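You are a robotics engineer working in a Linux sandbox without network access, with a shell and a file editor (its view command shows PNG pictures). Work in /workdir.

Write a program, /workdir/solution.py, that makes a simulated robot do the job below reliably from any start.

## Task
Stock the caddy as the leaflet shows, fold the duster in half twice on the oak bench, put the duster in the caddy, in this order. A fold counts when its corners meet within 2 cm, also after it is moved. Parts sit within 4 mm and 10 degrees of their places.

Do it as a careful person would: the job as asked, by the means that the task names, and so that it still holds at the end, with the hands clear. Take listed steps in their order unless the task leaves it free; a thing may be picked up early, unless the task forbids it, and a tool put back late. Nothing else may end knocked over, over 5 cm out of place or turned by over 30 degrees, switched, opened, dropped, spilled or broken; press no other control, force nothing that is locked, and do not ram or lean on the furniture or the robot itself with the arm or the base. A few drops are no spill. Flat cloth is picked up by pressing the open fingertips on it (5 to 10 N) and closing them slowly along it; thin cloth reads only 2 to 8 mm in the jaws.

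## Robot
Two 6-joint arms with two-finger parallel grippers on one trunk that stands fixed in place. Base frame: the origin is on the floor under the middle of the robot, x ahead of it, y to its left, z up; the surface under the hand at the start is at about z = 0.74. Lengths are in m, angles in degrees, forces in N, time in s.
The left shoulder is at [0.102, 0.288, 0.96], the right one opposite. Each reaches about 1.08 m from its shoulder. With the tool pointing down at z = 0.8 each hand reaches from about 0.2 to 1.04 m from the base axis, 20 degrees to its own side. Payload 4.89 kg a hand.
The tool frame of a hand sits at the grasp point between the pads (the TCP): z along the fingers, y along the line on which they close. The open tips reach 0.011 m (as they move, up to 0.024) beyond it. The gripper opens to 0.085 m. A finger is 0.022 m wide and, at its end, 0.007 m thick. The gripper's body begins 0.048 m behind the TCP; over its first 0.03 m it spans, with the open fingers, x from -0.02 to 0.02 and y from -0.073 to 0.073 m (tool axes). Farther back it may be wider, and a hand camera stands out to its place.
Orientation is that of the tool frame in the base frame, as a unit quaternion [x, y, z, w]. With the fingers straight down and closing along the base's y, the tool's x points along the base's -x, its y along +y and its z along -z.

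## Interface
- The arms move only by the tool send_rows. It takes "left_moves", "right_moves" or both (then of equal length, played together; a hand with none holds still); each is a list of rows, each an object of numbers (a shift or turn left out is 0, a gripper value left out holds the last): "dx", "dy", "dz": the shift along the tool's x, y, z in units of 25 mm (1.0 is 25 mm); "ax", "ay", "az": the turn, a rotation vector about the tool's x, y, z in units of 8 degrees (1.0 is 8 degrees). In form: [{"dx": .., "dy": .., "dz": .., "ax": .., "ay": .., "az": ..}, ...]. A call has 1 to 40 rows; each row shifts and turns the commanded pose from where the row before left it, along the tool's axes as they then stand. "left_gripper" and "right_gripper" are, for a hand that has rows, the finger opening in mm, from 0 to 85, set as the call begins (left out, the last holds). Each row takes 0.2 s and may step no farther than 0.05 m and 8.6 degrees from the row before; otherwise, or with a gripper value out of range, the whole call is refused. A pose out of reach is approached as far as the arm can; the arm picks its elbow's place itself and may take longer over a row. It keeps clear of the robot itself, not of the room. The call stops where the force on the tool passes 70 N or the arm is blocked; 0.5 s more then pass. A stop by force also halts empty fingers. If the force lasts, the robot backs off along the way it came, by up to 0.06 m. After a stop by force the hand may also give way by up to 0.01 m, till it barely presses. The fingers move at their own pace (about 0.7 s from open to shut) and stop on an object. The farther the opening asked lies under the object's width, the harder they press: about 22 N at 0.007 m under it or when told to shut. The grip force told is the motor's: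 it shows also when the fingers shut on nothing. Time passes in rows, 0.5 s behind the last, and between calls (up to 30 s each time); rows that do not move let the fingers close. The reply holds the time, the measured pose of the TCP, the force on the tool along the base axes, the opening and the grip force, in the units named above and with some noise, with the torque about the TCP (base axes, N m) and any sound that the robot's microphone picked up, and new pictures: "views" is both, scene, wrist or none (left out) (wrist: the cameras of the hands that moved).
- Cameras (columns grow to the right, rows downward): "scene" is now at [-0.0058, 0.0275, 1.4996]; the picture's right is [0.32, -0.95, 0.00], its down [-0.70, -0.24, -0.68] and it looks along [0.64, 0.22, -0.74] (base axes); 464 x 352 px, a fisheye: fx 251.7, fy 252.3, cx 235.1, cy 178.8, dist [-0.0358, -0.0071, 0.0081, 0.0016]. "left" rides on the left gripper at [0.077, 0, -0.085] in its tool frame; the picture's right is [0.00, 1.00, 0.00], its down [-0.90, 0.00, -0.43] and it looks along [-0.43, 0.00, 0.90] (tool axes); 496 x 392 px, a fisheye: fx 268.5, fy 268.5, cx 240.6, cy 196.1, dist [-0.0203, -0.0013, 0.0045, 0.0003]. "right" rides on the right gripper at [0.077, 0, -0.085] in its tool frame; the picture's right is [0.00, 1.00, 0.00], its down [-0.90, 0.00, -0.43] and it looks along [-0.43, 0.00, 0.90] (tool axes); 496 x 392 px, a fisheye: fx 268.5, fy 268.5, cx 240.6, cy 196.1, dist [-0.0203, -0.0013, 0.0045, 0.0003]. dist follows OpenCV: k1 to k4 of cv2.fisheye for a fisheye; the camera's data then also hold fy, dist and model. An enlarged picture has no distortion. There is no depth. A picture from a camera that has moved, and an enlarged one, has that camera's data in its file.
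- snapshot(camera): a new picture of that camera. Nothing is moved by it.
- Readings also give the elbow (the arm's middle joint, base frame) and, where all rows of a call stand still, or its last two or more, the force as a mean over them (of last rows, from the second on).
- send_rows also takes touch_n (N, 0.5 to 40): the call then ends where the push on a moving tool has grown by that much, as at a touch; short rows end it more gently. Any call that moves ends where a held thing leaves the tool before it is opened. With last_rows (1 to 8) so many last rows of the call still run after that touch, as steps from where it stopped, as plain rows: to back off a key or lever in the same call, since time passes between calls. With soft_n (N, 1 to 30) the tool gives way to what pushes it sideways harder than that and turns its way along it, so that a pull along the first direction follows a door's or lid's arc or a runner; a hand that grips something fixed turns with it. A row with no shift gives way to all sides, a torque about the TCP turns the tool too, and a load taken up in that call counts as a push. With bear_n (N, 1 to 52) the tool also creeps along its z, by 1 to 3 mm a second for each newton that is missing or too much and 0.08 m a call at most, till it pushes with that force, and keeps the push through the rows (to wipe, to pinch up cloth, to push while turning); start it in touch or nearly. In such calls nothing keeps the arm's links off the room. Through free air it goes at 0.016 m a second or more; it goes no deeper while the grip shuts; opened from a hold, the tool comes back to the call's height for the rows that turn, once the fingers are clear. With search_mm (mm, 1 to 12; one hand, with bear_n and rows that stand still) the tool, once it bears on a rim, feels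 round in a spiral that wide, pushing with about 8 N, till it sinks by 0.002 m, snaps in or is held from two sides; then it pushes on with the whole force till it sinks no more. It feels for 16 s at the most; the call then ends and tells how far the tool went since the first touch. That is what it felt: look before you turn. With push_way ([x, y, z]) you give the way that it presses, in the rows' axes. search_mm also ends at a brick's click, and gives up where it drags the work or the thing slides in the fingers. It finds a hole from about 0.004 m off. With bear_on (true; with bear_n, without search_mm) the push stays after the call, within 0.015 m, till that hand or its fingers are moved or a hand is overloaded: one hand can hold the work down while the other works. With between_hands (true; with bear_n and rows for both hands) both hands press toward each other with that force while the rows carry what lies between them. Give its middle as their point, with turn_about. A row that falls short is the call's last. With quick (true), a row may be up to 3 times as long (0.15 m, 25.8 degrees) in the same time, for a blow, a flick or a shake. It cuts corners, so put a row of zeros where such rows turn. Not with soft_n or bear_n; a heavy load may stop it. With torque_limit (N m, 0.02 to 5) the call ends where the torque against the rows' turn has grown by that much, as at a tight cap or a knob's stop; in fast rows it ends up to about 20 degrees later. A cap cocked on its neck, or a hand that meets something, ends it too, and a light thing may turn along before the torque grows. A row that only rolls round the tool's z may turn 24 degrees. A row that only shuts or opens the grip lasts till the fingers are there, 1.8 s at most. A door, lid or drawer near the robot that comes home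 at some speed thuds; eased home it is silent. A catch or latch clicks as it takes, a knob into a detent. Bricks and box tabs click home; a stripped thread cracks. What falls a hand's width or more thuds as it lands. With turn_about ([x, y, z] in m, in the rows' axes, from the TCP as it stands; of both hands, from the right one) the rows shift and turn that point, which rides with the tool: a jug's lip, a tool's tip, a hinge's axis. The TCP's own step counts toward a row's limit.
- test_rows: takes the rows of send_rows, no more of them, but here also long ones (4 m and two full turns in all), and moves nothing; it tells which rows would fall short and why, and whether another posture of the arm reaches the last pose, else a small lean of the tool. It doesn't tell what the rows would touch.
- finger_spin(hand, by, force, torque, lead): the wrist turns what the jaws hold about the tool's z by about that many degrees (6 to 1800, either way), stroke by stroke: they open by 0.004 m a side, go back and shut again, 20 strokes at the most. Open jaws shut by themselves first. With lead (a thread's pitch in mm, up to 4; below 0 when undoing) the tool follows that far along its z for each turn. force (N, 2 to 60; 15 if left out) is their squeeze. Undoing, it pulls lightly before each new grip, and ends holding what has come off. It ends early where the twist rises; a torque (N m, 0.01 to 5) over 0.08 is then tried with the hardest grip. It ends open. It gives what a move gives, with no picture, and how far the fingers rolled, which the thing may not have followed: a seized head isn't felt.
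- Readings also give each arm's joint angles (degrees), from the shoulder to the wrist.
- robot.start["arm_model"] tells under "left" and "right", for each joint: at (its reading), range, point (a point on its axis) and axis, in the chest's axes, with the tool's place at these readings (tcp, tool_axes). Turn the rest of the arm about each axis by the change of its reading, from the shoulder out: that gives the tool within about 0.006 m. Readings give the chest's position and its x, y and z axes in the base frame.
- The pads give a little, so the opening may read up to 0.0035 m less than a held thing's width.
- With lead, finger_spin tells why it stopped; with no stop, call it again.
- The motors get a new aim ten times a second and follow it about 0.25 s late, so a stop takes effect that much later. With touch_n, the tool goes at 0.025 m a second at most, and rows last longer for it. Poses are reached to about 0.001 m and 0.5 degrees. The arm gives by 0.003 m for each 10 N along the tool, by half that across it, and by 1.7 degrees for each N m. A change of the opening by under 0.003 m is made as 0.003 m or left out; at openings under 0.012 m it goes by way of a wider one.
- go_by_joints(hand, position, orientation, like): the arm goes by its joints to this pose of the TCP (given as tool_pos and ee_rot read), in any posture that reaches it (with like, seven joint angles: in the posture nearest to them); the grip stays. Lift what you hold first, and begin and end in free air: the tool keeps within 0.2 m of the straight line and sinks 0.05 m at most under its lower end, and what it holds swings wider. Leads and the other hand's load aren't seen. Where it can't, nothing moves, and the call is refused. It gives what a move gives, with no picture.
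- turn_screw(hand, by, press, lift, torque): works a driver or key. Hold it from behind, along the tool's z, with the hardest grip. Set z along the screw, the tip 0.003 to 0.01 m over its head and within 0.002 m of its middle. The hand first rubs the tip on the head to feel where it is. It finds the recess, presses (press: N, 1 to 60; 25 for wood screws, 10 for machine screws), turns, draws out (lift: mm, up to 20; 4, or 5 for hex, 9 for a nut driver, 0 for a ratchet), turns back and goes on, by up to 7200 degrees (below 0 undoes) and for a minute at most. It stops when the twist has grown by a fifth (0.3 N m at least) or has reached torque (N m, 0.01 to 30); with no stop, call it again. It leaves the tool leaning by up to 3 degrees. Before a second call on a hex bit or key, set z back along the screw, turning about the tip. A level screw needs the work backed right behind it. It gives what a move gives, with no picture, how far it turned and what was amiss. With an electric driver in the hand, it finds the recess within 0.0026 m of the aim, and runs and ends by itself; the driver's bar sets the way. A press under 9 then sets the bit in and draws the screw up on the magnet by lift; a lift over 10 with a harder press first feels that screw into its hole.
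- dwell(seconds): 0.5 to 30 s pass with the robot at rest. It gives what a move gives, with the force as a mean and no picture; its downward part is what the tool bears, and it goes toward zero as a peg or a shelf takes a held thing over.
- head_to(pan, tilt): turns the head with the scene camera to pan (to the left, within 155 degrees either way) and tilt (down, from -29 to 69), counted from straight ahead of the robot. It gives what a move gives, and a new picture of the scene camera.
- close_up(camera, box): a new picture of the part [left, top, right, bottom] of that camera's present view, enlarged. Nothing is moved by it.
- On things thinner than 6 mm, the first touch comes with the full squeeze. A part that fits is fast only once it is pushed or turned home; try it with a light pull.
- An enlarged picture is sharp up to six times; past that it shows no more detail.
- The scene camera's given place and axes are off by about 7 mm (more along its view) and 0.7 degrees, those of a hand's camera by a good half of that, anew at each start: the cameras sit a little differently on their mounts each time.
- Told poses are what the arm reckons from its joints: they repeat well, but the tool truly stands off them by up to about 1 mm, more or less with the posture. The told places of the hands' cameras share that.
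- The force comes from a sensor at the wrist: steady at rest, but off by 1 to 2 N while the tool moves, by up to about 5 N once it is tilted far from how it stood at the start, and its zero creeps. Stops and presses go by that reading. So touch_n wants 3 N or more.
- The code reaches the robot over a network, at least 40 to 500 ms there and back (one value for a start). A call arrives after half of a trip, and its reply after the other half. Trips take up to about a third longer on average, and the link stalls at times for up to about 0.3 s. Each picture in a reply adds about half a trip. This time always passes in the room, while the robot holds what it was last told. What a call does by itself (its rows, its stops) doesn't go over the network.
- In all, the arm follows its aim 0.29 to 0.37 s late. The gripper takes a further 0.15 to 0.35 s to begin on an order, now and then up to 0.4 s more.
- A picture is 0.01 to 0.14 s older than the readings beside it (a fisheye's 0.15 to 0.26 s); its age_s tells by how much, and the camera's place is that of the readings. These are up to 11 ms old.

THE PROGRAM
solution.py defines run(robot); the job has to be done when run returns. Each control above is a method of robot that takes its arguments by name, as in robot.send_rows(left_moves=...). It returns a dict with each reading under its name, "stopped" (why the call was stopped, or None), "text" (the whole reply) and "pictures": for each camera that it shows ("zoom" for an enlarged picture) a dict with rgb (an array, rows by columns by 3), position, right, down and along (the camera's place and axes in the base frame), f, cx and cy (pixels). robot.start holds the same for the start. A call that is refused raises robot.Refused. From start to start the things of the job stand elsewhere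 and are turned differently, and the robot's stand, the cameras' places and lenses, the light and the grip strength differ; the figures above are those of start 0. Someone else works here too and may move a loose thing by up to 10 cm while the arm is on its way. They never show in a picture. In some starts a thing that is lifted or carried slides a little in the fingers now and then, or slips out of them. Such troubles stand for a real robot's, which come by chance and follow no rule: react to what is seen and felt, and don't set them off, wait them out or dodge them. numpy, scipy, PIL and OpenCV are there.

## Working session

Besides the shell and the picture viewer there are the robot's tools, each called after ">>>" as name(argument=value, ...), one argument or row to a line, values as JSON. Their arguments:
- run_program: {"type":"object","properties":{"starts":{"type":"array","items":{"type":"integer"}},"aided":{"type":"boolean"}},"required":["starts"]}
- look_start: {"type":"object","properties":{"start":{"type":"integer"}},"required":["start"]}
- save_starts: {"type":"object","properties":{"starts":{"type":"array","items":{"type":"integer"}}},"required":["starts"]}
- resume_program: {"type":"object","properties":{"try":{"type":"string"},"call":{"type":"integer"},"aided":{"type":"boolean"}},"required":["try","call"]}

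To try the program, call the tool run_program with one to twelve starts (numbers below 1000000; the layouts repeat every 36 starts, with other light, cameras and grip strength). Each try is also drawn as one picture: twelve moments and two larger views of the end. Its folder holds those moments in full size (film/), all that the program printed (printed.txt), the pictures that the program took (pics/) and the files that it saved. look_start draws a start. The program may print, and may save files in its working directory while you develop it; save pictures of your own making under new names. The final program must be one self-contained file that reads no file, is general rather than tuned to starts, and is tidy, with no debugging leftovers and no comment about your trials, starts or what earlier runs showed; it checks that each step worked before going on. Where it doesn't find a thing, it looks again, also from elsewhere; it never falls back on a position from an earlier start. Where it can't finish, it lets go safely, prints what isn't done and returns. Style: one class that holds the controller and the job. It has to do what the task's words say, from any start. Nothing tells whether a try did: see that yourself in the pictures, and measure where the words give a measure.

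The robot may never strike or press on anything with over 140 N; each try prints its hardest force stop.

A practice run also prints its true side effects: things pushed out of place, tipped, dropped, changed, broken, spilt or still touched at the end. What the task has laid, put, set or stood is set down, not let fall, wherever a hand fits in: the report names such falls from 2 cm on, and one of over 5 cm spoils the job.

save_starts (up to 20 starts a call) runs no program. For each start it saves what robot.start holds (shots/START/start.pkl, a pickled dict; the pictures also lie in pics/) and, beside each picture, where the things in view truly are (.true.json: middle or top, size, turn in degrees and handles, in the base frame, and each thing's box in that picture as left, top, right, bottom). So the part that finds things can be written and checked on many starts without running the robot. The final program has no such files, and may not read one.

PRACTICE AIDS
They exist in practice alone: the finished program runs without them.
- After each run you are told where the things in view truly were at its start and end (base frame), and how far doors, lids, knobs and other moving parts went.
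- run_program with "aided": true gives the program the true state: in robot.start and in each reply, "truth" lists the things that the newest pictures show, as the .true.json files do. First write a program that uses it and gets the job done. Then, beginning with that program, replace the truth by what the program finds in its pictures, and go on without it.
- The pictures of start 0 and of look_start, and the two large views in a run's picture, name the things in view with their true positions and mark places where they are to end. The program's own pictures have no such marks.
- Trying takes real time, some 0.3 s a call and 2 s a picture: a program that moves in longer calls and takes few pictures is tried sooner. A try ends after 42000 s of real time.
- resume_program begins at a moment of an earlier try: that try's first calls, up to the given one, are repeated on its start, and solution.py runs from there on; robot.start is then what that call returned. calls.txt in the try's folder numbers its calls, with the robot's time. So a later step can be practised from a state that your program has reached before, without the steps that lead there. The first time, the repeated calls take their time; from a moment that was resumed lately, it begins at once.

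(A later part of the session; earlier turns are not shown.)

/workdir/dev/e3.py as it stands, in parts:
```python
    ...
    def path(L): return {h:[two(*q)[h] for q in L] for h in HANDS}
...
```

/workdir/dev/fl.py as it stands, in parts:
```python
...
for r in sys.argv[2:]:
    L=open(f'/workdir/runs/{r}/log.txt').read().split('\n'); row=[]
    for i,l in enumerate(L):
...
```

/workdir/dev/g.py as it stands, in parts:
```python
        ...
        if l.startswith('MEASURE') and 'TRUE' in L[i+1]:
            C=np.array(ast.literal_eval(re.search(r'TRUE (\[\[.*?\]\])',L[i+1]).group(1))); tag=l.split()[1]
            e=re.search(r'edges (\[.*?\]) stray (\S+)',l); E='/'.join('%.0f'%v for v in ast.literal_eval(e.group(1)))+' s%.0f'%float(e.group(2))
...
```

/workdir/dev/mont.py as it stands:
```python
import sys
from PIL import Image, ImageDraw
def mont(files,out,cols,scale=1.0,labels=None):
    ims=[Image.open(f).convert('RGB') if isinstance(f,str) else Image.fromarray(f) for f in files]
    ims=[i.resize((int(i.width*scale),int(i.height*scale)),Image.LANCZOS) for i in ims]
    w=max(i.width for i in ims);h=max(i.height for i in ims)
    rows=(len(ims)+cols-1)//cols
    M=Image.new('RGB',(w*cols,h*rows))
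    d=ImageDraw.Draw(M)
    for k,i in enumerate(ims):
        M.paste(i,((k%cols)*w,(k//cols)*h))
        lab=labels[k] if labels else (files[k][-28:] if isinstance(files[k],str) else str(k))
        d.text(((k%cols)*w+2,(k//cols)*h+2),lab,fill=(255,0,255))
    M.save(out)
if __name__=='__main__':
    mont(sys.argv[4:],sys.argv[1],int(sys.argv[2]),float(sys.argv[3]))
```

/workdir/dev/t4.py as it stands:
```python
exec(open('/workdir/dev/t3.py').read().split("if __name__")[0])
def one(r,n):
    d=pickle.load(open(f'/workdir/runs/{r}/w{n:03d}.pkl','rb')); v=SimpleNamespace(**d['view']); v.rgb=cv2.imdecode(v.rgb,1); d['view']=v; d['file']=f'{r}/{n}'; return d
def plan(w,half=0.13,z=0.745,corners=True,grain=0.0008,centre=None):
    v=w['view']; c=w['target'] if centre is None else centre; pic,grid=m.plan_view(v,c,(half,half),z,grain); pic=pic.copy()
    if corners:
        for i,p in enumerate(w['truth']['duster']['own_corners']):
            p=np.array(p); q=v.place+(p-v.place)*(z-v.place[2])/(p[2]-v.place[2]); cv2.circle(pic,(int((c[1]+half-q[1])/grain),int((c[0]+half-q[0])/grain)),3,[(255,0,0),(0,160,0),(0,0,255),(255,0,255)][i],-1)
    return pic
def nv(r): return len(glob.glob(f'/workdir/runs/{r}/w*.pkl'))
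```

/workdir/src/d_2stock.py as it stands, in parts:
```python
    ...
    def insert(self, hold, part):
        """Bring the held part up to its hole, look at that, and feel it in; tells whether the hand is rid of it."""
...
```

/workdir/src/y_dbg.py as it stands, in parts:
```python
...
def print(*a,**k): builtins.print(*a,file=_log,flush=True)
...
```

```bash
cd /workdir && for r in 254 255 257 258 260; do echo == $r; grep -A12 -m1 "MEASURE first_fold" runs/066_start$r/log.txt | grep -v "truth:\|SURVEY" | sed 's/ gaps.*//; s/ d01.*\] t/ t/' | cut -c1-200 | head -8; done; grep -h "^STOP" runs/066_*/log.txt | cut -c1-170 | sed 's/c [0-9]*//' | sort | uniq -c; grep -h "^JUT" runs/066_*/log.txt | tr '\n' ' '
```

```text
== 254
MEASURE first_fold edges [316.2, 158.3, 316.6, 158.9] stray 4.2
     TRUE [[-110.8, -161.1, 1.0], [-110.8, -159.1, 3.0], [-111.8, 155.9, 4.0], [-108.8, 154.9, 2.0]] t 812 real 1831 c 466 w 174
MEASURE slide edges [281.9, 187.0, 274.4, 152.7] stray 20.0
     TRUE [[-167.8, -163.1, 1.0], [-166.8, -162.1, 3.0], [-43.8, 123.9, 5.0], [-41.8, 121.9, 4.0]] t 842 real 1922 c 477 w 175
MEASURE slide edges [227.7, 149.4, 290.5, 160.5] stray 24.6
     TRUE [[-186.8, -168.1, -42.0], [-196.8, -165.1, -39.0], [-94.8, 122.9, 5.0], [-92.8, 121.9, 3.0]] t 861 real 1967 c 484 w 176
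JUT [-32.3, 14.7]
Folding anew: the duster does not jut over the bench's edge as it should.
== 255
MEASURE first_fold edges [319.7, 157.3, 313.2, 157.7] stray 4.4
     TRUE [[-110.3, -159.2, 7.0], [-110.3, -156.2, 1.0], [-107.3, 158.8, 1.0], [-111.3, 155.8, 4.0]] t 789 real 1911 c 491 w 172
MEASURE slide edges [157.1, 309.7, 156.8, 302.5] stray 5.5
     TRUE [[-193.3, -27.2, -6.0], [-188.3, -28.2, -12.0], [116.7, -26.2, 1.0], [114.7, -24.2, 5.0]] t 818 real 2005 c 502 w 173
MEASURE slide edges [156.9, 287.8, 156.2, 287.8] stray 3.4
     TRUE [[-190.3, -30.2, -24.0], [-180.3, -33.2, -29.0], [112.7, -30.2, 1.0], [109.7, -28.2, 5.0]] t 834 real 2035 c 509 w 174
JUT [6.4, 3.4]
Folding anew: the duster does not jut over the bench's edge as it should.
== 257
MEASURE first_fold edges [315.6, 157.5, 314.0, 158.6] stray 4.9
     TRUE [[-107.3, 158.6, 5.0], [-107.3, 155.6, 13.0], [-110.3, -157.4, 2.0], [-109.3, -159.4, 1.0]] t 730 real 1732 c 454 w 160
STOP c 456 stopped in row 7 (left hand): the force on the tool passed its limit at 91 N (the readings are from after the stop); the commanded pose is now the measured one
MEASURE slide edges [156.8, 312.1, 157.7, 300.9] stray 4.0
     TRUE [[117.7, 21.6, 4.0], [117.7, 21.6, 11.0], [-188.3, 19.6, -8.0], [-187.3, 18.6, -14.0]] t 758 real 1871 c 465 w 161
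MEASURE slide edges [155.5, 285.2, 158.1, 287.5] stray 3.4
     TRUE [[113.7, 12.6, 4.0], [112.7, 12.6, 11.0], [-186.3, 16.6, -21.0], [-176.3, 13.6, -30.0]] t 773 real 1913 c 472 w 162
JUT [7.0, 4.0]
== 258
MEASURE first_fold edges [321.6, 160.5, 311.8, 154.4] stray 7.0
     TRUE [[-109.5, -154.5, 1.0], [-107.5, -161.5, 4.0], [-106.5, 154.5, 1.0], [-92.5, 159.5, 1.0]] t 706 real 1551 c 469 w 169
MEASURE slide edges [160.6, 309.5, 154.4, 302.4] stray 7.6
     TRUE [[-184.5, 61.5, -11.0], [-192.5, 61.5, -8.0], [115.5, 66.5, 3.0], [120.5, 53.5, 1.0]] t 733 real 1629 c 480 w 170
MEASURE slide edges [161.0, 279.5, 153.6, 297.9] stray 6.5
     TRUE [[-185.5, 59.5, -19.0], [-193.5, 59.5, -21.0], [109.5, 59.5, 2.0], [113.5, 45.5, 1.0]] t 747 real 1660 c 487 w 171
JUT [11.6, 3.6]
Folding anew: the duster does not jut over the bench's edge as it should.
== 260
MEASURE first_fold edges [320.1, 158.8, 312.4, 158.6] stray 4.8
     TRUE [[-111.1, -158.4, 3.0], [-109.1, 155.6, 5.0], [-108.1, 159.6, 1.0], [-108.1, -157.4, 1.0]] t 839 real 2022 c 536 w 185
STOP c 538 stopped in row 7 (left hand): the force on the tool passed its limit at 103 N (the readings are from after the stop); the commanded pose is now the measured one
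MEASURE slide edges [162.6, 312.8, 163.4, 290.6] stray 14.2
     TRUE [[-205.1, -147.4, -4.0], [16.9, 58.6, 5.0], [19.9, 61.6, 1.0], [-187.1, -152.4, -27.0]] t 867 real 2109 c 547 w 186
MEASURE slide edges [162.8, 312.8, 162.7, 290.2] stray 14.8
     TRUE [[-205.1, -147.4, -4.0], [16.9, 58.6, 5.0], [19.9, 61.6, 1.0], [-187.1, -152.4, -27.0]] t 884 real 2146 c 554 w 187
JUT [32.8, 30.8]
      1 STOP  stopped (left hand): the held thing left the tool; the commanded pose is now the measured one
      1 STOP  stopped in row 14 (left hand): the held thing left the tool; the commanded pose is now the measured one
      2 STOP  stopped in row 3 (right hand): it sank and bears again, or is held from two sides; the commanded pose is now the measured one
      1 STOP  stopped in row 7 (left hand): the force on the tool passed its limit at 102 N (the readings are from after the stop); the commanded pose is now the measured on
      1 STOP  stopped in row 7 (left hand): the force on the tool passed its limit at 103 N (the readings are from after the stop); the commanded pose is now the measured on
      1 STOP  stopped in row 7 (left hand): the force on the tool passed its limit at 88 N (the readings are from after the stop); the commanded pose is now the measured one
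      1 STOP  stopped in row 7 (left hand): the force on the tool passed its limit at 91 N (the readings are from after the stop); the commanded pose is now the measured one
      1 STOP  stopped in row 7 (left hand): the force on the tool passed its limit at 95 N (the readings are from after the stop); the commanded pose is now the measured one
      1 STOP  stopped in row 8 (left hand): the force on the tool passed its limit at 101 N (the readings are from after the stop); the commanded pose is now the measured o
      1 STOP  stopped in row 8 (left hand): the force on the tool passed its limit at 86 N (the readings are from after the stop); the commanded pose is now the measured one
JUT [25.6, 20.6] JUT [24.5, 22.4] JUT [23.2, 19.2] JUT [23.8, 19.8] JUT [-32.3, 14.7] JUT [-52.1, -54.1] JUT [6.4, 3.4] JUT [24.7, 18.7] JUT [22.9, 19.9] JUT [25.6, 19.0] JUT [23.7, 21.7] JUT [7.0, 4.0] JUT [19.3, -1.7] JUT [25.8, 17.8] JUT [22.5, 25.5] JUT [11.6, 3.6] JUT [18.4, 18.8] JUT [23.1, 23.1] JUT [22.9, 21.9] JUT [23.5, 23.5] JUT [3.3, 4.3] JUT [18.2, 15.5] JUT [22.6, 14.6] JUT [23.0, 23.0] JUT [32.8, 30.8] JUT [-108.9, 12.9] JUT [34.3, -1.0] JUT [26.8, 14.8] JUT [-56.8, -58.8] JUT [23.1, 19.1] JUT [23.7, 18.7] JUT [17.7, 19.7] JUT [23.4, 27.4] 
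```

```bash
cd /workdir && cat > /tmp/q.py <<'E'
exec(open('/workdir/dev/t4.py').read())
import sys; sys.path.insert(0,'/workdir/dev')
from mont import mont
F=[]
for r,k in [(254,174),(255,172),(257,160),(258,169),(260,199)]:
    for j in (0,1,2):
        w=one(f'066_start{r}',k+j); F.append(cv2.resize(plan(w,0.2,grain=0.001),(260,260),interpolation=cv2.INTER_AREA))
mont(F,'/tmp/a.png',6,0.9)
E
python /tmp/q.py
```

```text
(no output)
```

View /tmp/a.png

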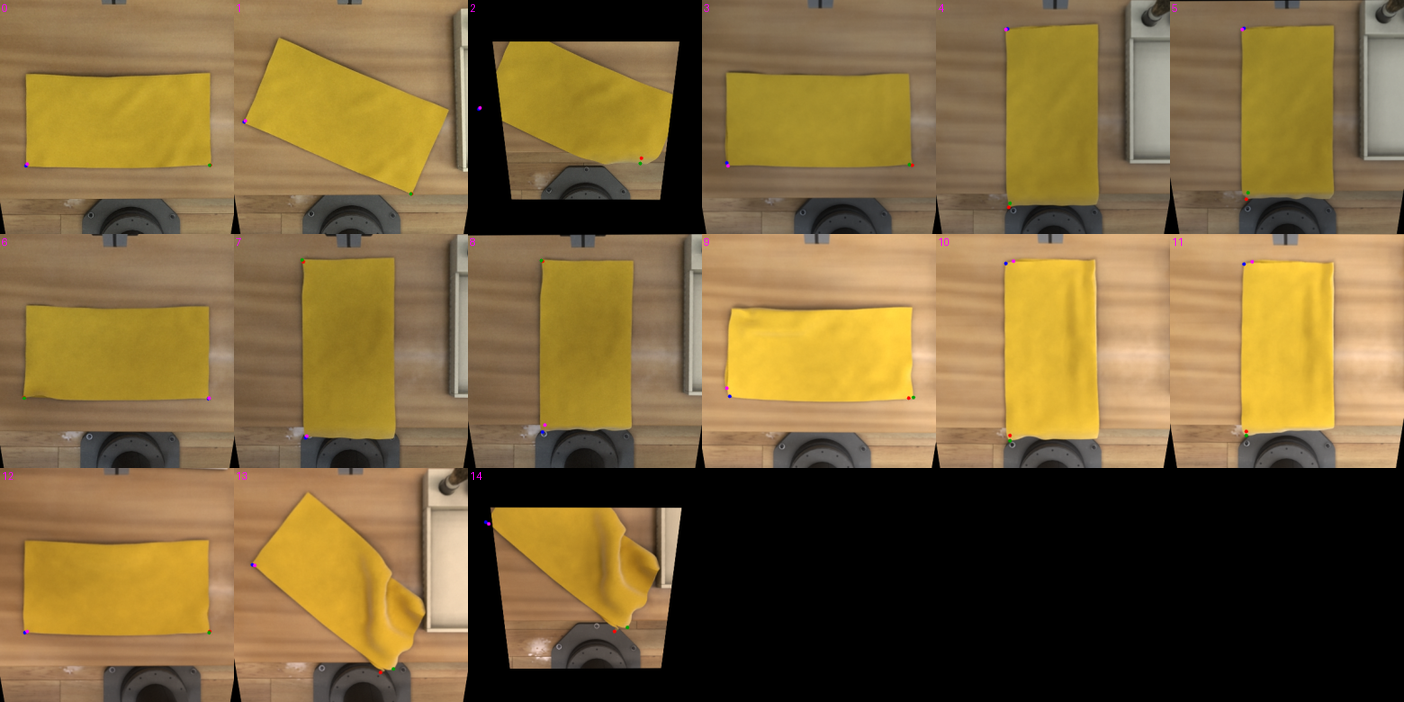

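```bash
cd /workdir && ls runs/066_start254 | grep -v "^w\|^s[0-9]" ; sed -n '466,478p' runs/066_start254/calls.txt | cut -c1-220; for r in 254 257 261 263; do grep -h "^RELEASE\|^TOUCH" runs/066_start$r/log.txt | sed 's/\[[-0-9. e]*\] \[/[/' | cut -c1-60 | tr '\n' ';' ; echo; done
```

```text
calls.txt
film
film.png
log.txt
pics
printed.txt
solution.py
466 812.1 s close_up
467 816.0 s send_rows
468 818.8 s send_rows
469 820.0 s send_rows
470 823.5 s send_rows
471 826.5 s send_rows
472 828.7 s send_rows
473 833.7 s send_rows
474 836.4 s send_rows
475 838.0 s send_rows
476 842.4 s send_rows
477 842.7 s close_up
478 848.0 s send_rows
TOUCH -0.0033 [-0.2, -0.2, 0.7] 52.0;RELEASE right [-0.2, -0.2, 0.7] 0.0237 t 140 real 168 c 78 w;RELEASE left [-0.3, 0.5, 0.2] 0.0351 t 200 real 244 c 118 w ;TOUCH 0.0017 [0.7, 0.6, 0.7] -57.0;RELEASE right [0.7, 0.6, 0.7] 0.0341 t 264 real 326 c 158 w ;RELEASE left [-1.1, 0.7, 0.0] 0.0276 t 320 real 406 c 190 w ;TOUCH 0.0014 [-0.5, 0.2, 1.3] 58.0;RELEASE right [-0.5, 0.2, 1.3] 0.0281 t 388 real 501 c 234 w;RELEASE left [0.1, 0.3, 0.3] 0.0185 t 447 real 598 c 272 w 1;RELEASE right [1.1, 0.7, 2.5] 0.0185 t 538 real 751 c 338 w ;TOUCH 0.0142 [-0.4, 0.6, 1.5] -66.0;TOUCH 0.0005 [-0.4, -0.2, 1.3] -66.0;RELEASE right [-0.4, -0.2, 1.3] 0.0185 t 610 real 860 c 387 ;
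RELEASE left [0.1, -0.1, 0.7] 0.024 t 94 real 105 c 53 w 23;TOUCH 0.0089 [0.0, 0.1, 0.5] 54.0;TOUCH -0.0038 [0.8, 0.2, 0.4] 54.0;RELEASE right [0.8, 0.2, 0.4] 0.0236 t 157 real 188 c 99 w 4;RELEASE left [-0.1, 0.4, 0.1] 0.0348 t 205 real 250 c 133 w ;TOUCH 0.0012 [0.6, 0.1, 0.3] -56.0;RELEASE right [0.6, 0.1, 0.3] 0.0344 t 270 real 336 c 181 w ;RELEASE left [0.2, -0.1, 0.2] 0.028 t 320 real 410 c 217 w 9;TOUCH 0.002 [-0.2, 0.8, 0.9] 59.0;RELEASE right [-0.2, 0.8, 0.9] 0.028 t 386 real 504 c 267 w ;RELEASE left [0.2, -0.7, 0.6] 0.018 t 436 real 586 c 303 w 1;TOUCH -0.0017 [-1.0, 0.9, 5.0] -66.0;RELEASE right [-1.0, 0.9, 5.0] 0.0184 t 507 real 703 c 357 w;
RELEASE right [0.0, -0.3, 0.0] 0.0232 t 134 real 147 c 68 w ;RELEASE right [0.3, 2.8, -0.8] 0.0213 t 188 real 215 c 95 w ;RELEASE right [-0.8, 0.6, 1.4] 0.0236 t 230 real 267 c 118 w;RELEASE right [-0.2, 0.7, 2.0] 0.0239 t 292 real 348 c 156 w;TOUCH 0.0094 [-0.4, 0.4, 0.3] -56.0;TOUCH -0.0032 [-0.4, 0.3, 2.3] -56.0;RELEASE right [-0.4, 0.3, 2.3] 0.0236 t 355 real 438 c 193 w;RELEASE left [0.7, -0.2, 1.3] 0.0361 t 426 real 539 c 237 w ;TOUCH 0.0144 [0.1, 0.9, 0.3] -60.0;TOUCH 0.001 [-0.4, 0.1, 1.3] -60.0;RELEASE right [-0.4, 0.1, 1.3] 0.0357 t 496 real 641 c 277 w;RELEASE right [-0.2, 0.8, 1.3] 0.0274 t 563 real 736 c 314 w;RELEASE right [0.1, 2.6, -0.7] 0.0277 t 617 real 808 c 341 w;TOUCH 0.0015 [-0.3, 0.2, 1.5] 54.0;RELEASE right [-0.3, 0.2, 1.5] 0.0274 t 683 real 901 c 382 w;TOUCH -0.0008 [-1.8, 0.7, 9.8] -70.0;RELEASE right [-1.8, 0.7, 9.8] 0.0182 t 791 real 1069 c 451 ;
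RELEASE left [-0.1, 0.1, 0.1] 0.024 t 95 real 101 c 57 w 25;TOUCH -0.0039 [0.1, -0.2, 0.4] -57.0;RELEASE right [0.1, -0.2, 0.4] 0.0236 t 148 real 170 c 99 w ;RELEASE left [-0.5, -0.2, 1.1] 0.0352 t 192 real 227 c 133 w;TOUCH 0.0156 [0.0, 1.4, 0.5] -61.0;TOUCH 0.0157 [-0.4, 0.7, 1.3] -61.0;TOUCH 0.0018 [-0.4, 0.4, 1.5] -61.0;RELEASE right [-0.4, 0.4, 1.5] 0.0355 t 257 real 313 c 185 w;RELEASE left [-0.2, -0.1, 0.6] 0.0275 t 302 real 374 c 221 w;TOUCH 0.0014 [0.0, 0.4, 1.8] 54.0;RELEASE right [0.0, 0.4, 1.8] 0.0275 t 361 real 464 c 271 w ;RELEASE left [-0.2, 0.0, 0.5] 0.0184 t 400 real 518 c 301 w ;TOUCH -0.0009 [-1.7, 0.5, 8.2] -56.0;RELEASE right [-1.7, 0.5, 8.2] 0.018 t 463 real 622 c 355 w ;
```

```bash
cd /workdir && cat > dev/k2.py <<'E'
exec(open('/workdir/dev/t4.py').read())
import sys,re,ast; sys.path.insert(0,'/workdir/dev')
from mont import mont
# args: RUN start:wF2 ... ; shows strip ends, jaws, packet corner
F=[]
for a in sys.argv[2:]:
    st,k=a.split(':'); r=f'{sys.argv[1]}_start{st}'; L=open(f'/workdir/runs/{r}/log.txt').read().split('\n')
    e=[i for i,l in enumerate(L) if l.startswith('MEASURE second_fold') and L[i+1].split()[-1]==k][0]; b=max(i for i in range(e) if L[i].startswith('MEASURE first_fold'))
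    print('==',a)
    for l in L[b:e+2]:
        if l.startswith(('JUT','JAWS','LAID','FAR')): print(' ',l[:100].replace(', ',','))
        if 'TRUE' in l: print('  T',np.round(ast.literal_eval(re.search(r'TRUE (\[\[.*?\]\])',l).group(1))).astype(int).tolist())
    def crop(w,c,h=0.04,g=0.0005): return plan(w,h,z=0.743,grain=g,centre=np.array(c))
    w=one(r,int(L[b+1].split()[-1])); C=np.array(w['truth']['duster']['own_corners']); o=np.argsort(-C[:,1]); F+=[crop(w,C[o[:2]].mean(0)),crop(w,C[o[2:]].mean(0))]
    w=one(r,int(k)); F.append(crop(w,np.mean(w['truth']['duster']['own_corners'],0))); F.append(cv2.resize(plan(w,0.11,grain=0.001),(160,160),interpolation=cv2.INTER_AREA))
mont(F,"/tmp/a.png",8,1)
E
python dev/k2.py 066 252:175 255:187 257:195 258:188 259:178 260:234 259:195 263:164
```

```text
== 252:175
  T [[-110, -158, 8], [-107, 156, 9], [-101, 165, 4], [-105, -147, 5]]
  T [[-193, -29, 5], [115, -24, 9], [124, -29, 4], [-183, -33, 3]]
  JUT [25.6,20.6]
  JAWS [[-1,140,4],[298,149,-20],[307,144,-25],[6,139,-8]] open [2.8,2.8]
  FAR [81.5,-29.7] [[85.2,-35.0,4.0],[76.2,-30.0,8.0]]
  FAR [83.7,-29.2] [[85.2,-35.0,4.0],[76.2,-30.0,9.0]]
  LAID [[0,142,2],[21,147,-26],[29,143,-31],[-5,141,-8]] D [35,10,41,11,44,32] c 752
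  T [[79, -34, 14], [78, -31, 8], [86, -36, 4], [65, -34, 12]]
== 255:187
  T [[-110, 159, 1], [-108, 152, 14], [-109, -159, 11], [-109, -153, 1]]
  T [[120, -23, 1], [115, -25, 14], [-192, -26, 2], [-180, -29, -13]]
  JUT [24.7,18.7]
  JAWS [[302,147,-28],[296,145,-15],[-6,135,6],[0,136,-4]] open [2.4,2.4]
  FAR [77.5,-26.7] [[78.7,-26.2,1.0],[72.7,-28.2,14.0]]
  FAR [79.0,-26.2] [[78.7,-26.2,1.0],[72.7,-28.2,14.0]]
  LAID [[29,147,-34],[24,148,-27],[2,139,8],[-2,140,-1]] D [9,42,10,46,51,38] c 667
  T [[83, -27, 1], [77, -27, 10], [84, -32, 8], [69, -34, 15]]
== 257:195
  T [[-107, 159, 2], [-105, -151, 16], [-102, -165, 1], [-109, 152, 1]]
  T [[112, 44, 3], [-192, 4, 3], [-191, -3, -22], [104, 43, 1]]
  T [[108, 33, 3], [-199, 1, -3], [-195, -4, -28], [101, 33, 1]]
  JUT [25.8,17.8]
  JAWS [[288,178,-25],[-6,138,8],[9,136,-13],[280,178,-27]] open [2.8,2.4]
  FAR [68.5,33.4] [[52.7,35.6,1.0],[60.7,35.6,3.0]]
  FAR [70.0,34.9] [[58.7,35.6,1.0],[67.7,34.6,3.0]]
  LAID [[31,148,-31],[3,140,9],[-6,138,-13],[23,150,-34]] D [49,24,38,9,42,48] c 964
  T [[74, 32, 2], [76, 27, 5], [59, 24, 24], [65, 34, 1]]
== 258:188
  T [[-110, 158, 7], [-110, -152, 4], [-108, -156, 1], [-110, 156, 6]]
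  T [[118, 70, 5], [-188, 62, -1], [-188, 60, -12], [116, 68, 4]]
  T [[116, 62, 5], [-190, 60, -8], [-186, 58, -18], [114, 60, 4]]
  JUT [18.4,18.8]
  JAWS [[288,155,-24],[-6,137,8],[8,140,-14],[285,155,-25]] open [3.6,10.7]
  FAR [68.5,75.2] [[63.5,73.5,2.0],[66.5,73.5,3.0]]
  FAR [68.0,74.7] [[63.5,73.5,2.0],[66.5,73.5,3.0]]
  LAID [[21,149,-33],[3,140,6],[-7,143,-15],[18,149,-35]] D [44,23,33,4,34,45] c 719
  T [[70, 74, 3], [78, 68, 5], [72, 68, 22], [66, 74, 1]]
== 259:178
  T [[-103, 162, 1], [-110, 155, 6], [-110, -159, 2], [-105, -154, 1]]
  T [[91, 61, 1], [82, 64, 5], [-197, -37, -22], [-193, -40, -22]]
  T [[107, 36, 1], [99, 41, 5], [-194, -15, -23], [-189, -20, -23]]
  JUT [18.2,15.5]
  JAWS [[287,195,-27],[279,200,-22],[5,139,-8],[1,126,-31]] open [2.4,2.4]
  FAR [68.5,34.5] [[61.8,31.7,1.0],[53.8,36.7,6.0]]
  FAR [70.0,36.0] [[69.8,30.7,1.0],[62.8,36.7,5.0]]
  LAID [[24,151,-33],[18,157,-28],[-4,141,-8],[-25,126,-20]] D [10,34,28,57,39,54] c 7
  T [[75, 29, 1], [68, 36, 6], [81, 18, 22], [62, 8, 27]]
== 260:234
  T [[-109, 159, 7], [-108, 156, 1], [-109, -160, 1], [-108, -151, 9]]
  T [[67, 34, 5], [65, 31, 1], [-192, -112, -28], [-202, -106, -3]]
  T [[108, -7, 5], [104, -8, 1], [-185, -57, -27], [-197, -53, -4]]
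  JUT [26.8,14.8]
  JAWS [[284,193,-23],[281,192,-27],[8,141,-12],[-5,133,8]] open [2.8,2.3]
  FAR [63.5,-5.5] [[52.9,-5.4,1.0],[55.9,-3.4,5.0]]
  FAR [68.0,-5.0] [[62.9,-6.4,1.0],[66.9,-5.4,4.0]]
  LAID [[33,149,-29],[28,149,-34],[-6,144,-11],[3,137,9]] D [7,41,23,50,43,51] c 1191
  T [[72, -8, 6], [68, -8, 1], [51, -13, 29], [72, -13, 13]]
== 259:195
  T [[-107, -161, 4], [-111, -150, 2], [-102, 154, 26], [-96, 147, 18]]
  T [[-191, 13, -6], [-181, 16, 2], [118, 15, 15], [102, 6, 9]]
  T [[-194, 10, -13], [-185, 13, -6], [114, 12, 16], [99, 3, 9]]
  JUT [22.6,14.6]
  JAWS [[-3,135,2],[-2,131,2],[297,146,-12],[281,137,-18]] open [2.4,12.0]
  FAR [81.5,9.8] [[55.8,0.7,10.0],[71.8,9.7,16.0]]
  FAR [74.0,13.3] [[54.8,0.7,10.0],[70.8,10.7,15.0]]
  LAID [[1,139,4],[1,135,1],[19,150,-19],[6,143,-30]] D [5,31,18,35,31,32] c 939
  T [[71, 8, 19], [73, 3, 17], [71, 12, 15], [56, 5, 6]]
== 263:164
  T [[-100, -164, 3], [-101, -158, 1], [-96, 159, 1], [-105, 152, 1]]
  T [[-192, 56, -8], [-185, 55, -10], [123, 69, 1], [114, 78, 1]]
  T [[-192, 60, -10], [-185, 60, -11], [124, 60, 1], [116, 69, 1]]
  JUT [17.7,19.7]
  JAWS [[-4,136,4],[0,138,-4],[305,142,-28],[296,150,-28]] open [2.4,2.4]
  FAR [77.5,67.0] [[70.9,67.2,1.0],[79.9,58.2,1.0]]
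  FAR [78.0,68.5] [[70.9,67.2,1.0],[79.9,58.2,1.0]]
  LAID [[3,139,5],[0,141,-1],[23,140,-35],[16,150,-35]] D [7,41,12,43,45,39] c 510
  T [[90, 59, 6], [78, 61, 11], [82, 57, 1], [75, 67, 1]]
```

View /tmp/a.png

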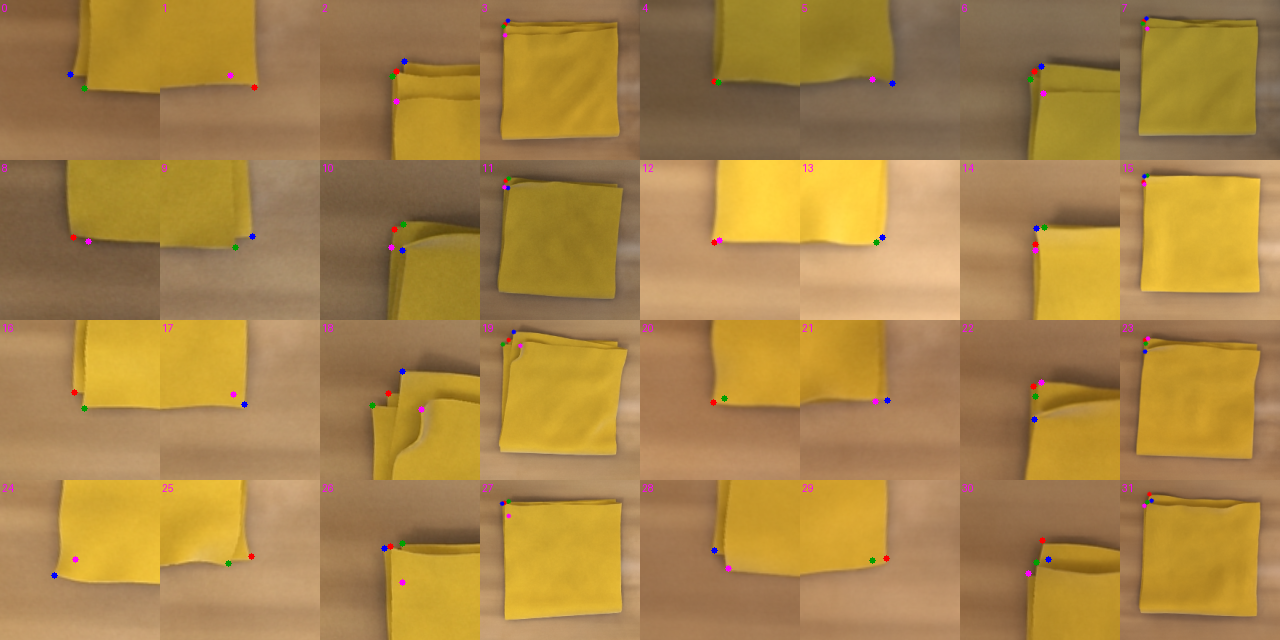

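```bash
cd /workdir && cat > dev/m1.py <<'E'
import sys,glob,re,ast,numpy as np
# M pinch analysis: pinch offset from the true centre line vs. resulting skew
for pre in sys.argv[1:]:
  for d in sorted(glob.glob('runs/'+pre+'*')):
    L=[l for l in open(d+'/log.txt').read().split('\n') if 'truth:' not in l]
    for i,l in enumerate(L):
        if l.startswith('SHEET') and L[i+2].startswith('PINCH') and L[i+3].startswith('HANG') and 'left' in L[i+2] and 'right' in L[i+2]:
            C=np.array(ast.literal_eval(re.search(r'TRUE (\[\[.*?\]\])',L[i+1]).group(1)))
            P=ast.literal_eval(re.search(r'PINCH (\{.*\})',L[i+2]).group(1))
            H=np.array(ast.literal_eval(re.search(r'HANG (\[\[.*?\]\])',L[i+3]).group(1)))
            o=np.argsort(C[:,0]); near=sorted(o[:2],key=lambda k:-C[k,1]); far=sorted(o[2:],key=lambda k:-C[k,1])
            g=re.search(r'edges (\[.*?\]) stray (\S+) gaps (\[.*?\])',l)
            out=d[5:].replace('_start',' ')
            for h,n,f in zip(('left','right'),near,far):
                u=C[f,:2]-C[n,:2]; u/=np.linalg.norm(u)
                out+=f"  | d {(np.array(P[h][0])-C[n,:2])@u:.0f} nz {C[n,2]:2.0f} w {P[h][2]:.1f} len n {-H[n,2]} f {-H[f,2]}"
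            print(out,' skew',(H[near[0],1]-H[far[0],1]+H[near[1],1]-H[far[1],1])//2,np.round(ast.literal_eval(g.group(1))).astype(int).tolist(),np.round(ast.literal_eval(g.group(3))[:2]).astype(int).tolist())
E
python dev/m1.py 064 066
```

```text
064 216  | d 155 nz  1 w 2.5 len n 164 f 163  | d 152 nz  1 w 2.5 len n 164 f 160  skew 7 [310, 315, 311, 317] [5, 7]
064 217  | d 154 nz  2 w 2.4 len n 166 f 164  | d 158 nz  1 w 3.3 len n 168 f 164  skew -3 [312, 312, 311, 308] [5, 4]
064 220  | d 156 nz  1 w 2.4 len n 164 f 159  | d 155 nz  1 w 2.4 len n 163 f 160  skew 11 [313, 281, 311, 282] [7, 3]
064 221  | d 153 nz  4 w 2.4 len n 166 f 158  | d 156 nz  1 w 2.4 len n 162 f 162  skew -4 [312, 310, 316, 314] [4, 5]
064 223  | d 153 nz  1 w 2.7 len n 163 f 147  | d 154 nz  1 w 2.4 len n 166 f 160  skew 7 [315, 319, 313, 313] [7, 5]
064 227  | d 155 nz  1 w 2.4 len n 168 f 151  | d 155 nz  1 w 2.7 len n 163 f 159  skew 10 [313, 311, 310, 308] [7, 4]
064 235  | d 156 nz  1 w 2.8 len n 162 f 160  | d 151 nz 10 w 2.4 len n 165 f 159  skew 7 [316, 284, 312, 285] [7, 5]
064 236  | d 153 nz  7 w 2.3 len n 163 f 156  | d 158 nz  1 w 2.3 len n 167 f 164  skew -10 [318, 279, 316, 292] [7, 3]
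064 237  | d 159 nz  1 w 2.7 len n 164 f 151  | d 154 nz  1 w 2.7 len n 166 f 161  skew -4 [314, 313, 319, 318] [5, 5]
064 238  | d 154 nz  5 w 2.3 len n 167 f 159  | d 154 nz  1 w 2.3 len n 145 f 160  skew -10 [312, 312, 312, 324] [5, 6]
064 246  | d 156 nz  1 w 3.0 len n 165 f 164  | d 152 nz  1 w 3.0 len n 165 f 156  skew 2 [318, 270, 311, 268] [5, 6]
064 249  | d 157 nz  2 w 2.8 len n 168 f 168  | d 154 nz  6 w 2.8 len n 165 f 163  skew 2 [318, 274, 311, 266] [4, 5]
066 252  | d 153 nz  2 w 2.8 len n 163 f 160  | d 156 nz  1 w 2.4 len n 166 f 161  skew -14 [319, 270, 301, 267] [7, 7]
066 253  | d 155 nz  1 w 2.7 len n 164 f 151  | d 156 nz  1 w 2.7 len n 165 f 166  skew 0 [312, 312, 316, 318] [6, 4]
066 254  | d 157 nz  1 w 2.3 len n 165 f 158  | d 156 nz  1 w 2.3 len n 166 f 163  skew 5 [319, 290, 309, 278] [4, 6]
066 254  | d 153 nz  1 w 2.9 len n 149 f 161  | d 156 nz  7 w 2.9 len n 169 f 165  skew 8 [314, 269, 307, 292] [9, 2]
066 254  | d 154 nz  7 w 2.9 len n 165 f 140  | d 154 nz  1 w 2.3 len n 165 f 163  skew 19 [314, 301, 309, 305] [5, 6]
066 255  | d 159 nz  3 w 2.4 len n 167 f 162  | d 156 nz  3 w 2.8 len n 165 f 155  skew -2 [312, 285, 314, 283] [1, 5]
066 255  | d 153 nz 12 w 2.4 len n 165 f 166  | d 158 nz 10 w 2.4 len n 167 f 161  skew -11 [312, 270, 314, 275] [5, 1]
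066 256  | d 156 nz  1 w 2.4 len n 166 f 157  | d 157 nz  7 w 2.4 len n 166 f 159  skew -11 [314, 283, 314, 287] [4, 3]
066 257  | d 155 nz 11 w 2.4 len n 164 f 152  | d 156 nz  1 w 2.4 len n 167 f 156  skew 3 [315, 310, 311, 314] [3, 4]
066 257  | d 159 nz  8 w 2.8 len n 165 f 163  | d 156 nz  9 w 2.4 len n 167 f 164  skew 9 [312, 285, 316, 285] [2, 1]
066 257  | d 157 nz  1 w 2.4 len n 158 f 148  | d 153 nz 13 w 2.8 len n 166 f 152  skew 11 [314, 303, 312, 320] [7, 1]
066 257  | d 160 nz 10 w 2.8 len n 166 f 150  | d 156 nz  1 w 2.4 len n 165 f 164  skew -4 [308, 278, 311, 286] [1, 6]
066 258  | d 156 nz  1 w 2.7 len n 159 f 142  | d 155 nz  3 w 2.7 len n 163 f 160  skew -1 [317, 287, 314, 286] [5, 5]
066 258  | d 156 nz  1 w 2.7 len n 168 f 159  | d 157 nz  1 w 2.7 len n 167 f 164  skew 4 [313, 267, 318, 270] [5, 5]
066 258  | d 154 nz  1 w 2.3 len n 166 f 159  | d 155 nz  9 w 2.7 len n 165 f 161  skew 5 [313, 284, 317, 289] [8, 2]
066 259  | d 157 nz  4 w 2.9 len n 165 f 164  | d 155 nz  4 w 2.9 len n 167 f 159  skew 3 [312, 316, 313, 308] [4, 2]
066 259  | d 157 nz  2 w 2.9 len n 163 f 158  | d 158 nz  1 w 2.4 len n 163 f 156  skew -4 [317, 315, 305, 293] [3, 7]
066 259  | d 153 nz 10 w 2.4 len n 163 f 156  | d 156 nz  1 w 2.4 len n 166 f 164  skew 5 [315, 284, 313, 286] [6, 6]
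066 260  | d 155 nz  3 w 2.3 len n 166 f 152  | d 155 nz  1 w 2.3 len n 166 f 156  skew -5 [312, 311, 315, 315] [4, 4]
066 260  | d 156 nz  5 w 2.3 len n 165 f 161  | d 154 nz  2 w 2.8 len n 164 f 158  skew 1 [316, 286, 315, 288] [4, 5]
066 260  | d 158 nz  2 w 2.8 len n 165 f 147  | d 154 nz 10 w 2.8 len n 164 f 158  skew 2 [317, 308, 315, 311] [4, 3]
066 260  | d 157 nz  5 w 2.3 len n 164 f 160  | d 153 nz  2 w 2.8 len n 164 f 149  skew 4 [316, 317, 312, 313] [4, 8]
066 261  | d 158 nz  1 w 2.3 len n 164 f 162  | d 156 nz  1 w 2.7 len n 166 f 155  skew -10 [311, 278, 309, 283] [3, 5]
066 262  | d 154 nz  6 w 2.5 len n 168 f 162  | d 162 nz  1 w 2.5 len n 168 f 159  skew -4 [312, 284, 315, 284] [5, 3]
066 263  | d 153 nz  1 w 2.4 len n 160 f 161  | d 151 nz  1 w 2.4 len n 157 f 158  skew -8 [314, 293, 312, 304] [7, 8]
```

```bash
cd /workdir && cat dev/mkres.py; cat src/y_state.py | cut -c1-200
```

```text
import sys,glob,json,pickle,numpy as np
T=[]
for pat in sys.argv[1:]:
  for r in sorted(glob.glob(f'/workdir/runs/{pat}*')):
    W=[pickle.load(open(f,'rb')) for f in sorted(glob.glob(r+'/w*.pkl'))]; d=W[-1]
    R=lambda a:np.round(a,5).tolist()
    T.append(dict(name=r.split('/')[-1],keys=[R(w['pose'][:3]) for w in W if w['hand']=='right' and w['work'] is not None],caddy=R(d['caddy']),work=R(d['work']),edge=float(d['edge']),board=R(d['board']),mount={h:R(v) for h,v in d['mount'].items()}))
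open('/workdir/src/y_state.py','w').write('STATES='+repr(T)+'''
class Rob:
    def __init__(s,r): s.r=r; s.start=dict(r.start); s.start['pictures']={h:r.snapshot(camera=h)['pictures'][h] for h in HANDS}
    def __getattr__(s,k): return getattr(s.r,k)
def resumed(robot,cls=None):
    rb=Rob(robot); s=(cls or Dbg)(rb); s.call('dwell',seconds=0.5)
    st=min(STATES,key=lambda t:np.abs(np.subtract(t['keys'],s.place('right'))).sum(1).min()); print('STATE',st['name']); s.name=st['name']
    s.caddy,s.work,s.board=(np.array(st[k]) for k in('caddy','work','board')); s.edge=st['edge']; s.mount={h:np.array(v) for h,v in st['mount'].items()}
    return s
def shot(s,tag,hand=None,half=0.13,dz=-0.08):
    """scene zoom on what hangs under the right hand; true corners in the tool frame"""
    c=s.place('right')+[0,0,dz]
    if hand: v=s.enlarge(hand,c,(half,)*3)
    else:
        if not hasattr(s,'scene'): s.scene=s.call('snapshot',camera='scene')['pictures']['scene']
        p=s.scene; w=SimpleNamespace(dist=p['dist'],place=np.array(p['position']),axes=np.c_[p['right'],p['down'],p['along']],focus=np.array([p['f'],p['fy']]),centre=np.array([p['cx'],p['cy']]))
        px=project(w,c); b=np.clip([px[0]-55,px[1]-50,px[0]+55,px[1]+50],0,[464,352,464,352]).astype(int).tolist(); v=SimpleNamespace(rgb=s.call('close_up',camera='scene',box=b)['pictures']['zoom']['rgb'])
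    s.k+=1; Image.fromarray(v.rgb).save(f's{s.k:02d}_{tag}.png'); C=s.corners()
    print('SHOT',tag,np.round(1000*(C-s.place('right'))).astype(int).tolist(),'maxd',round(1000*np.linalg.norm(C[:,None]-C,axis=-1).max()))
''')
STATES=[{'name': '064_start235', 'keys': [[0.5536, 0.0549, 1.0656], [0.5837, 0.0612, 1.0061], [0.479, 0.0564, 1.0083], [0.4777, 0.0556, 1.0075], [0.5835, -0.1757, 1.0139]], 'caddy': [0.54712, -0.17586
class Rob:
    def __init__(s,r): s.r=r; s.start=dict(r.start); s.start['pictures']={h:r.snapshot(camera=h)['pictures'][h] for h in HANDS}
    def __getattr__(s,k): return getattr(s.r,k)
def resumed(robot,cls=None):
    rb=Rob(robot); s=(cls or Dbg)(rb); s.call('dwell',seconds=0.5)
    st=min(STATES,key=lambda t:np.abs(np.subtract(t['keys'],s.place('right'))).sum(1).min()); print('STATE',st['name']); s.name=st['name']
    s.caddy,s.work,s.board=(np.array(st[k]) for k in('caddy','work','board')); s.edge=st['edge']; s.mount={h:np.array(v) for h,v in st['mount'].items()}
    return s
def shot(s,tag,hand=None,half=0.13,dz=-0.08):
    """scene zoom on what hangs under the right hand; true corners in the tool frame"""
    c=s.place('right')+[0,0,dz]
    if hand: v=s.enlarge(hand,c,(half,)*3)
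    else:
        if not hasattr(s,'scene'): s.scene=s.call('snapshot',camera='scene')['pictures']['scene']
        p=s.scene; w=SimpleNamespace(dist=p['dist'],place=np.array(p['position']),axes=np.c_[p['right'],p['down'],p['along']],focus=np.array([p['f'],p['fy']]),centre=np.array([p['cx'],p['cy']]))
        px=project(w,c); b=np.clip([px[0]-55,px[1]-50,px[0]+55,px[1]+50],0,[464,352,464,352]).astype(int).tolist(); v=SimpleNamespace(rgb=s.call('close_up',camera='scene',box=b)['pictures']['zoom']['r
    s.k+=1; Image.fromarray(v.rgb).save(f's{s.k:02d}_{tag}.png'); C=s.corners()
    print('SHOT',tag,np.round(1000*(C-s.place('right'))).astype(int).tolist(),'maxd',round(1000*np.linalg.norm(C[:,None]-C,axis=-1).max()))
```

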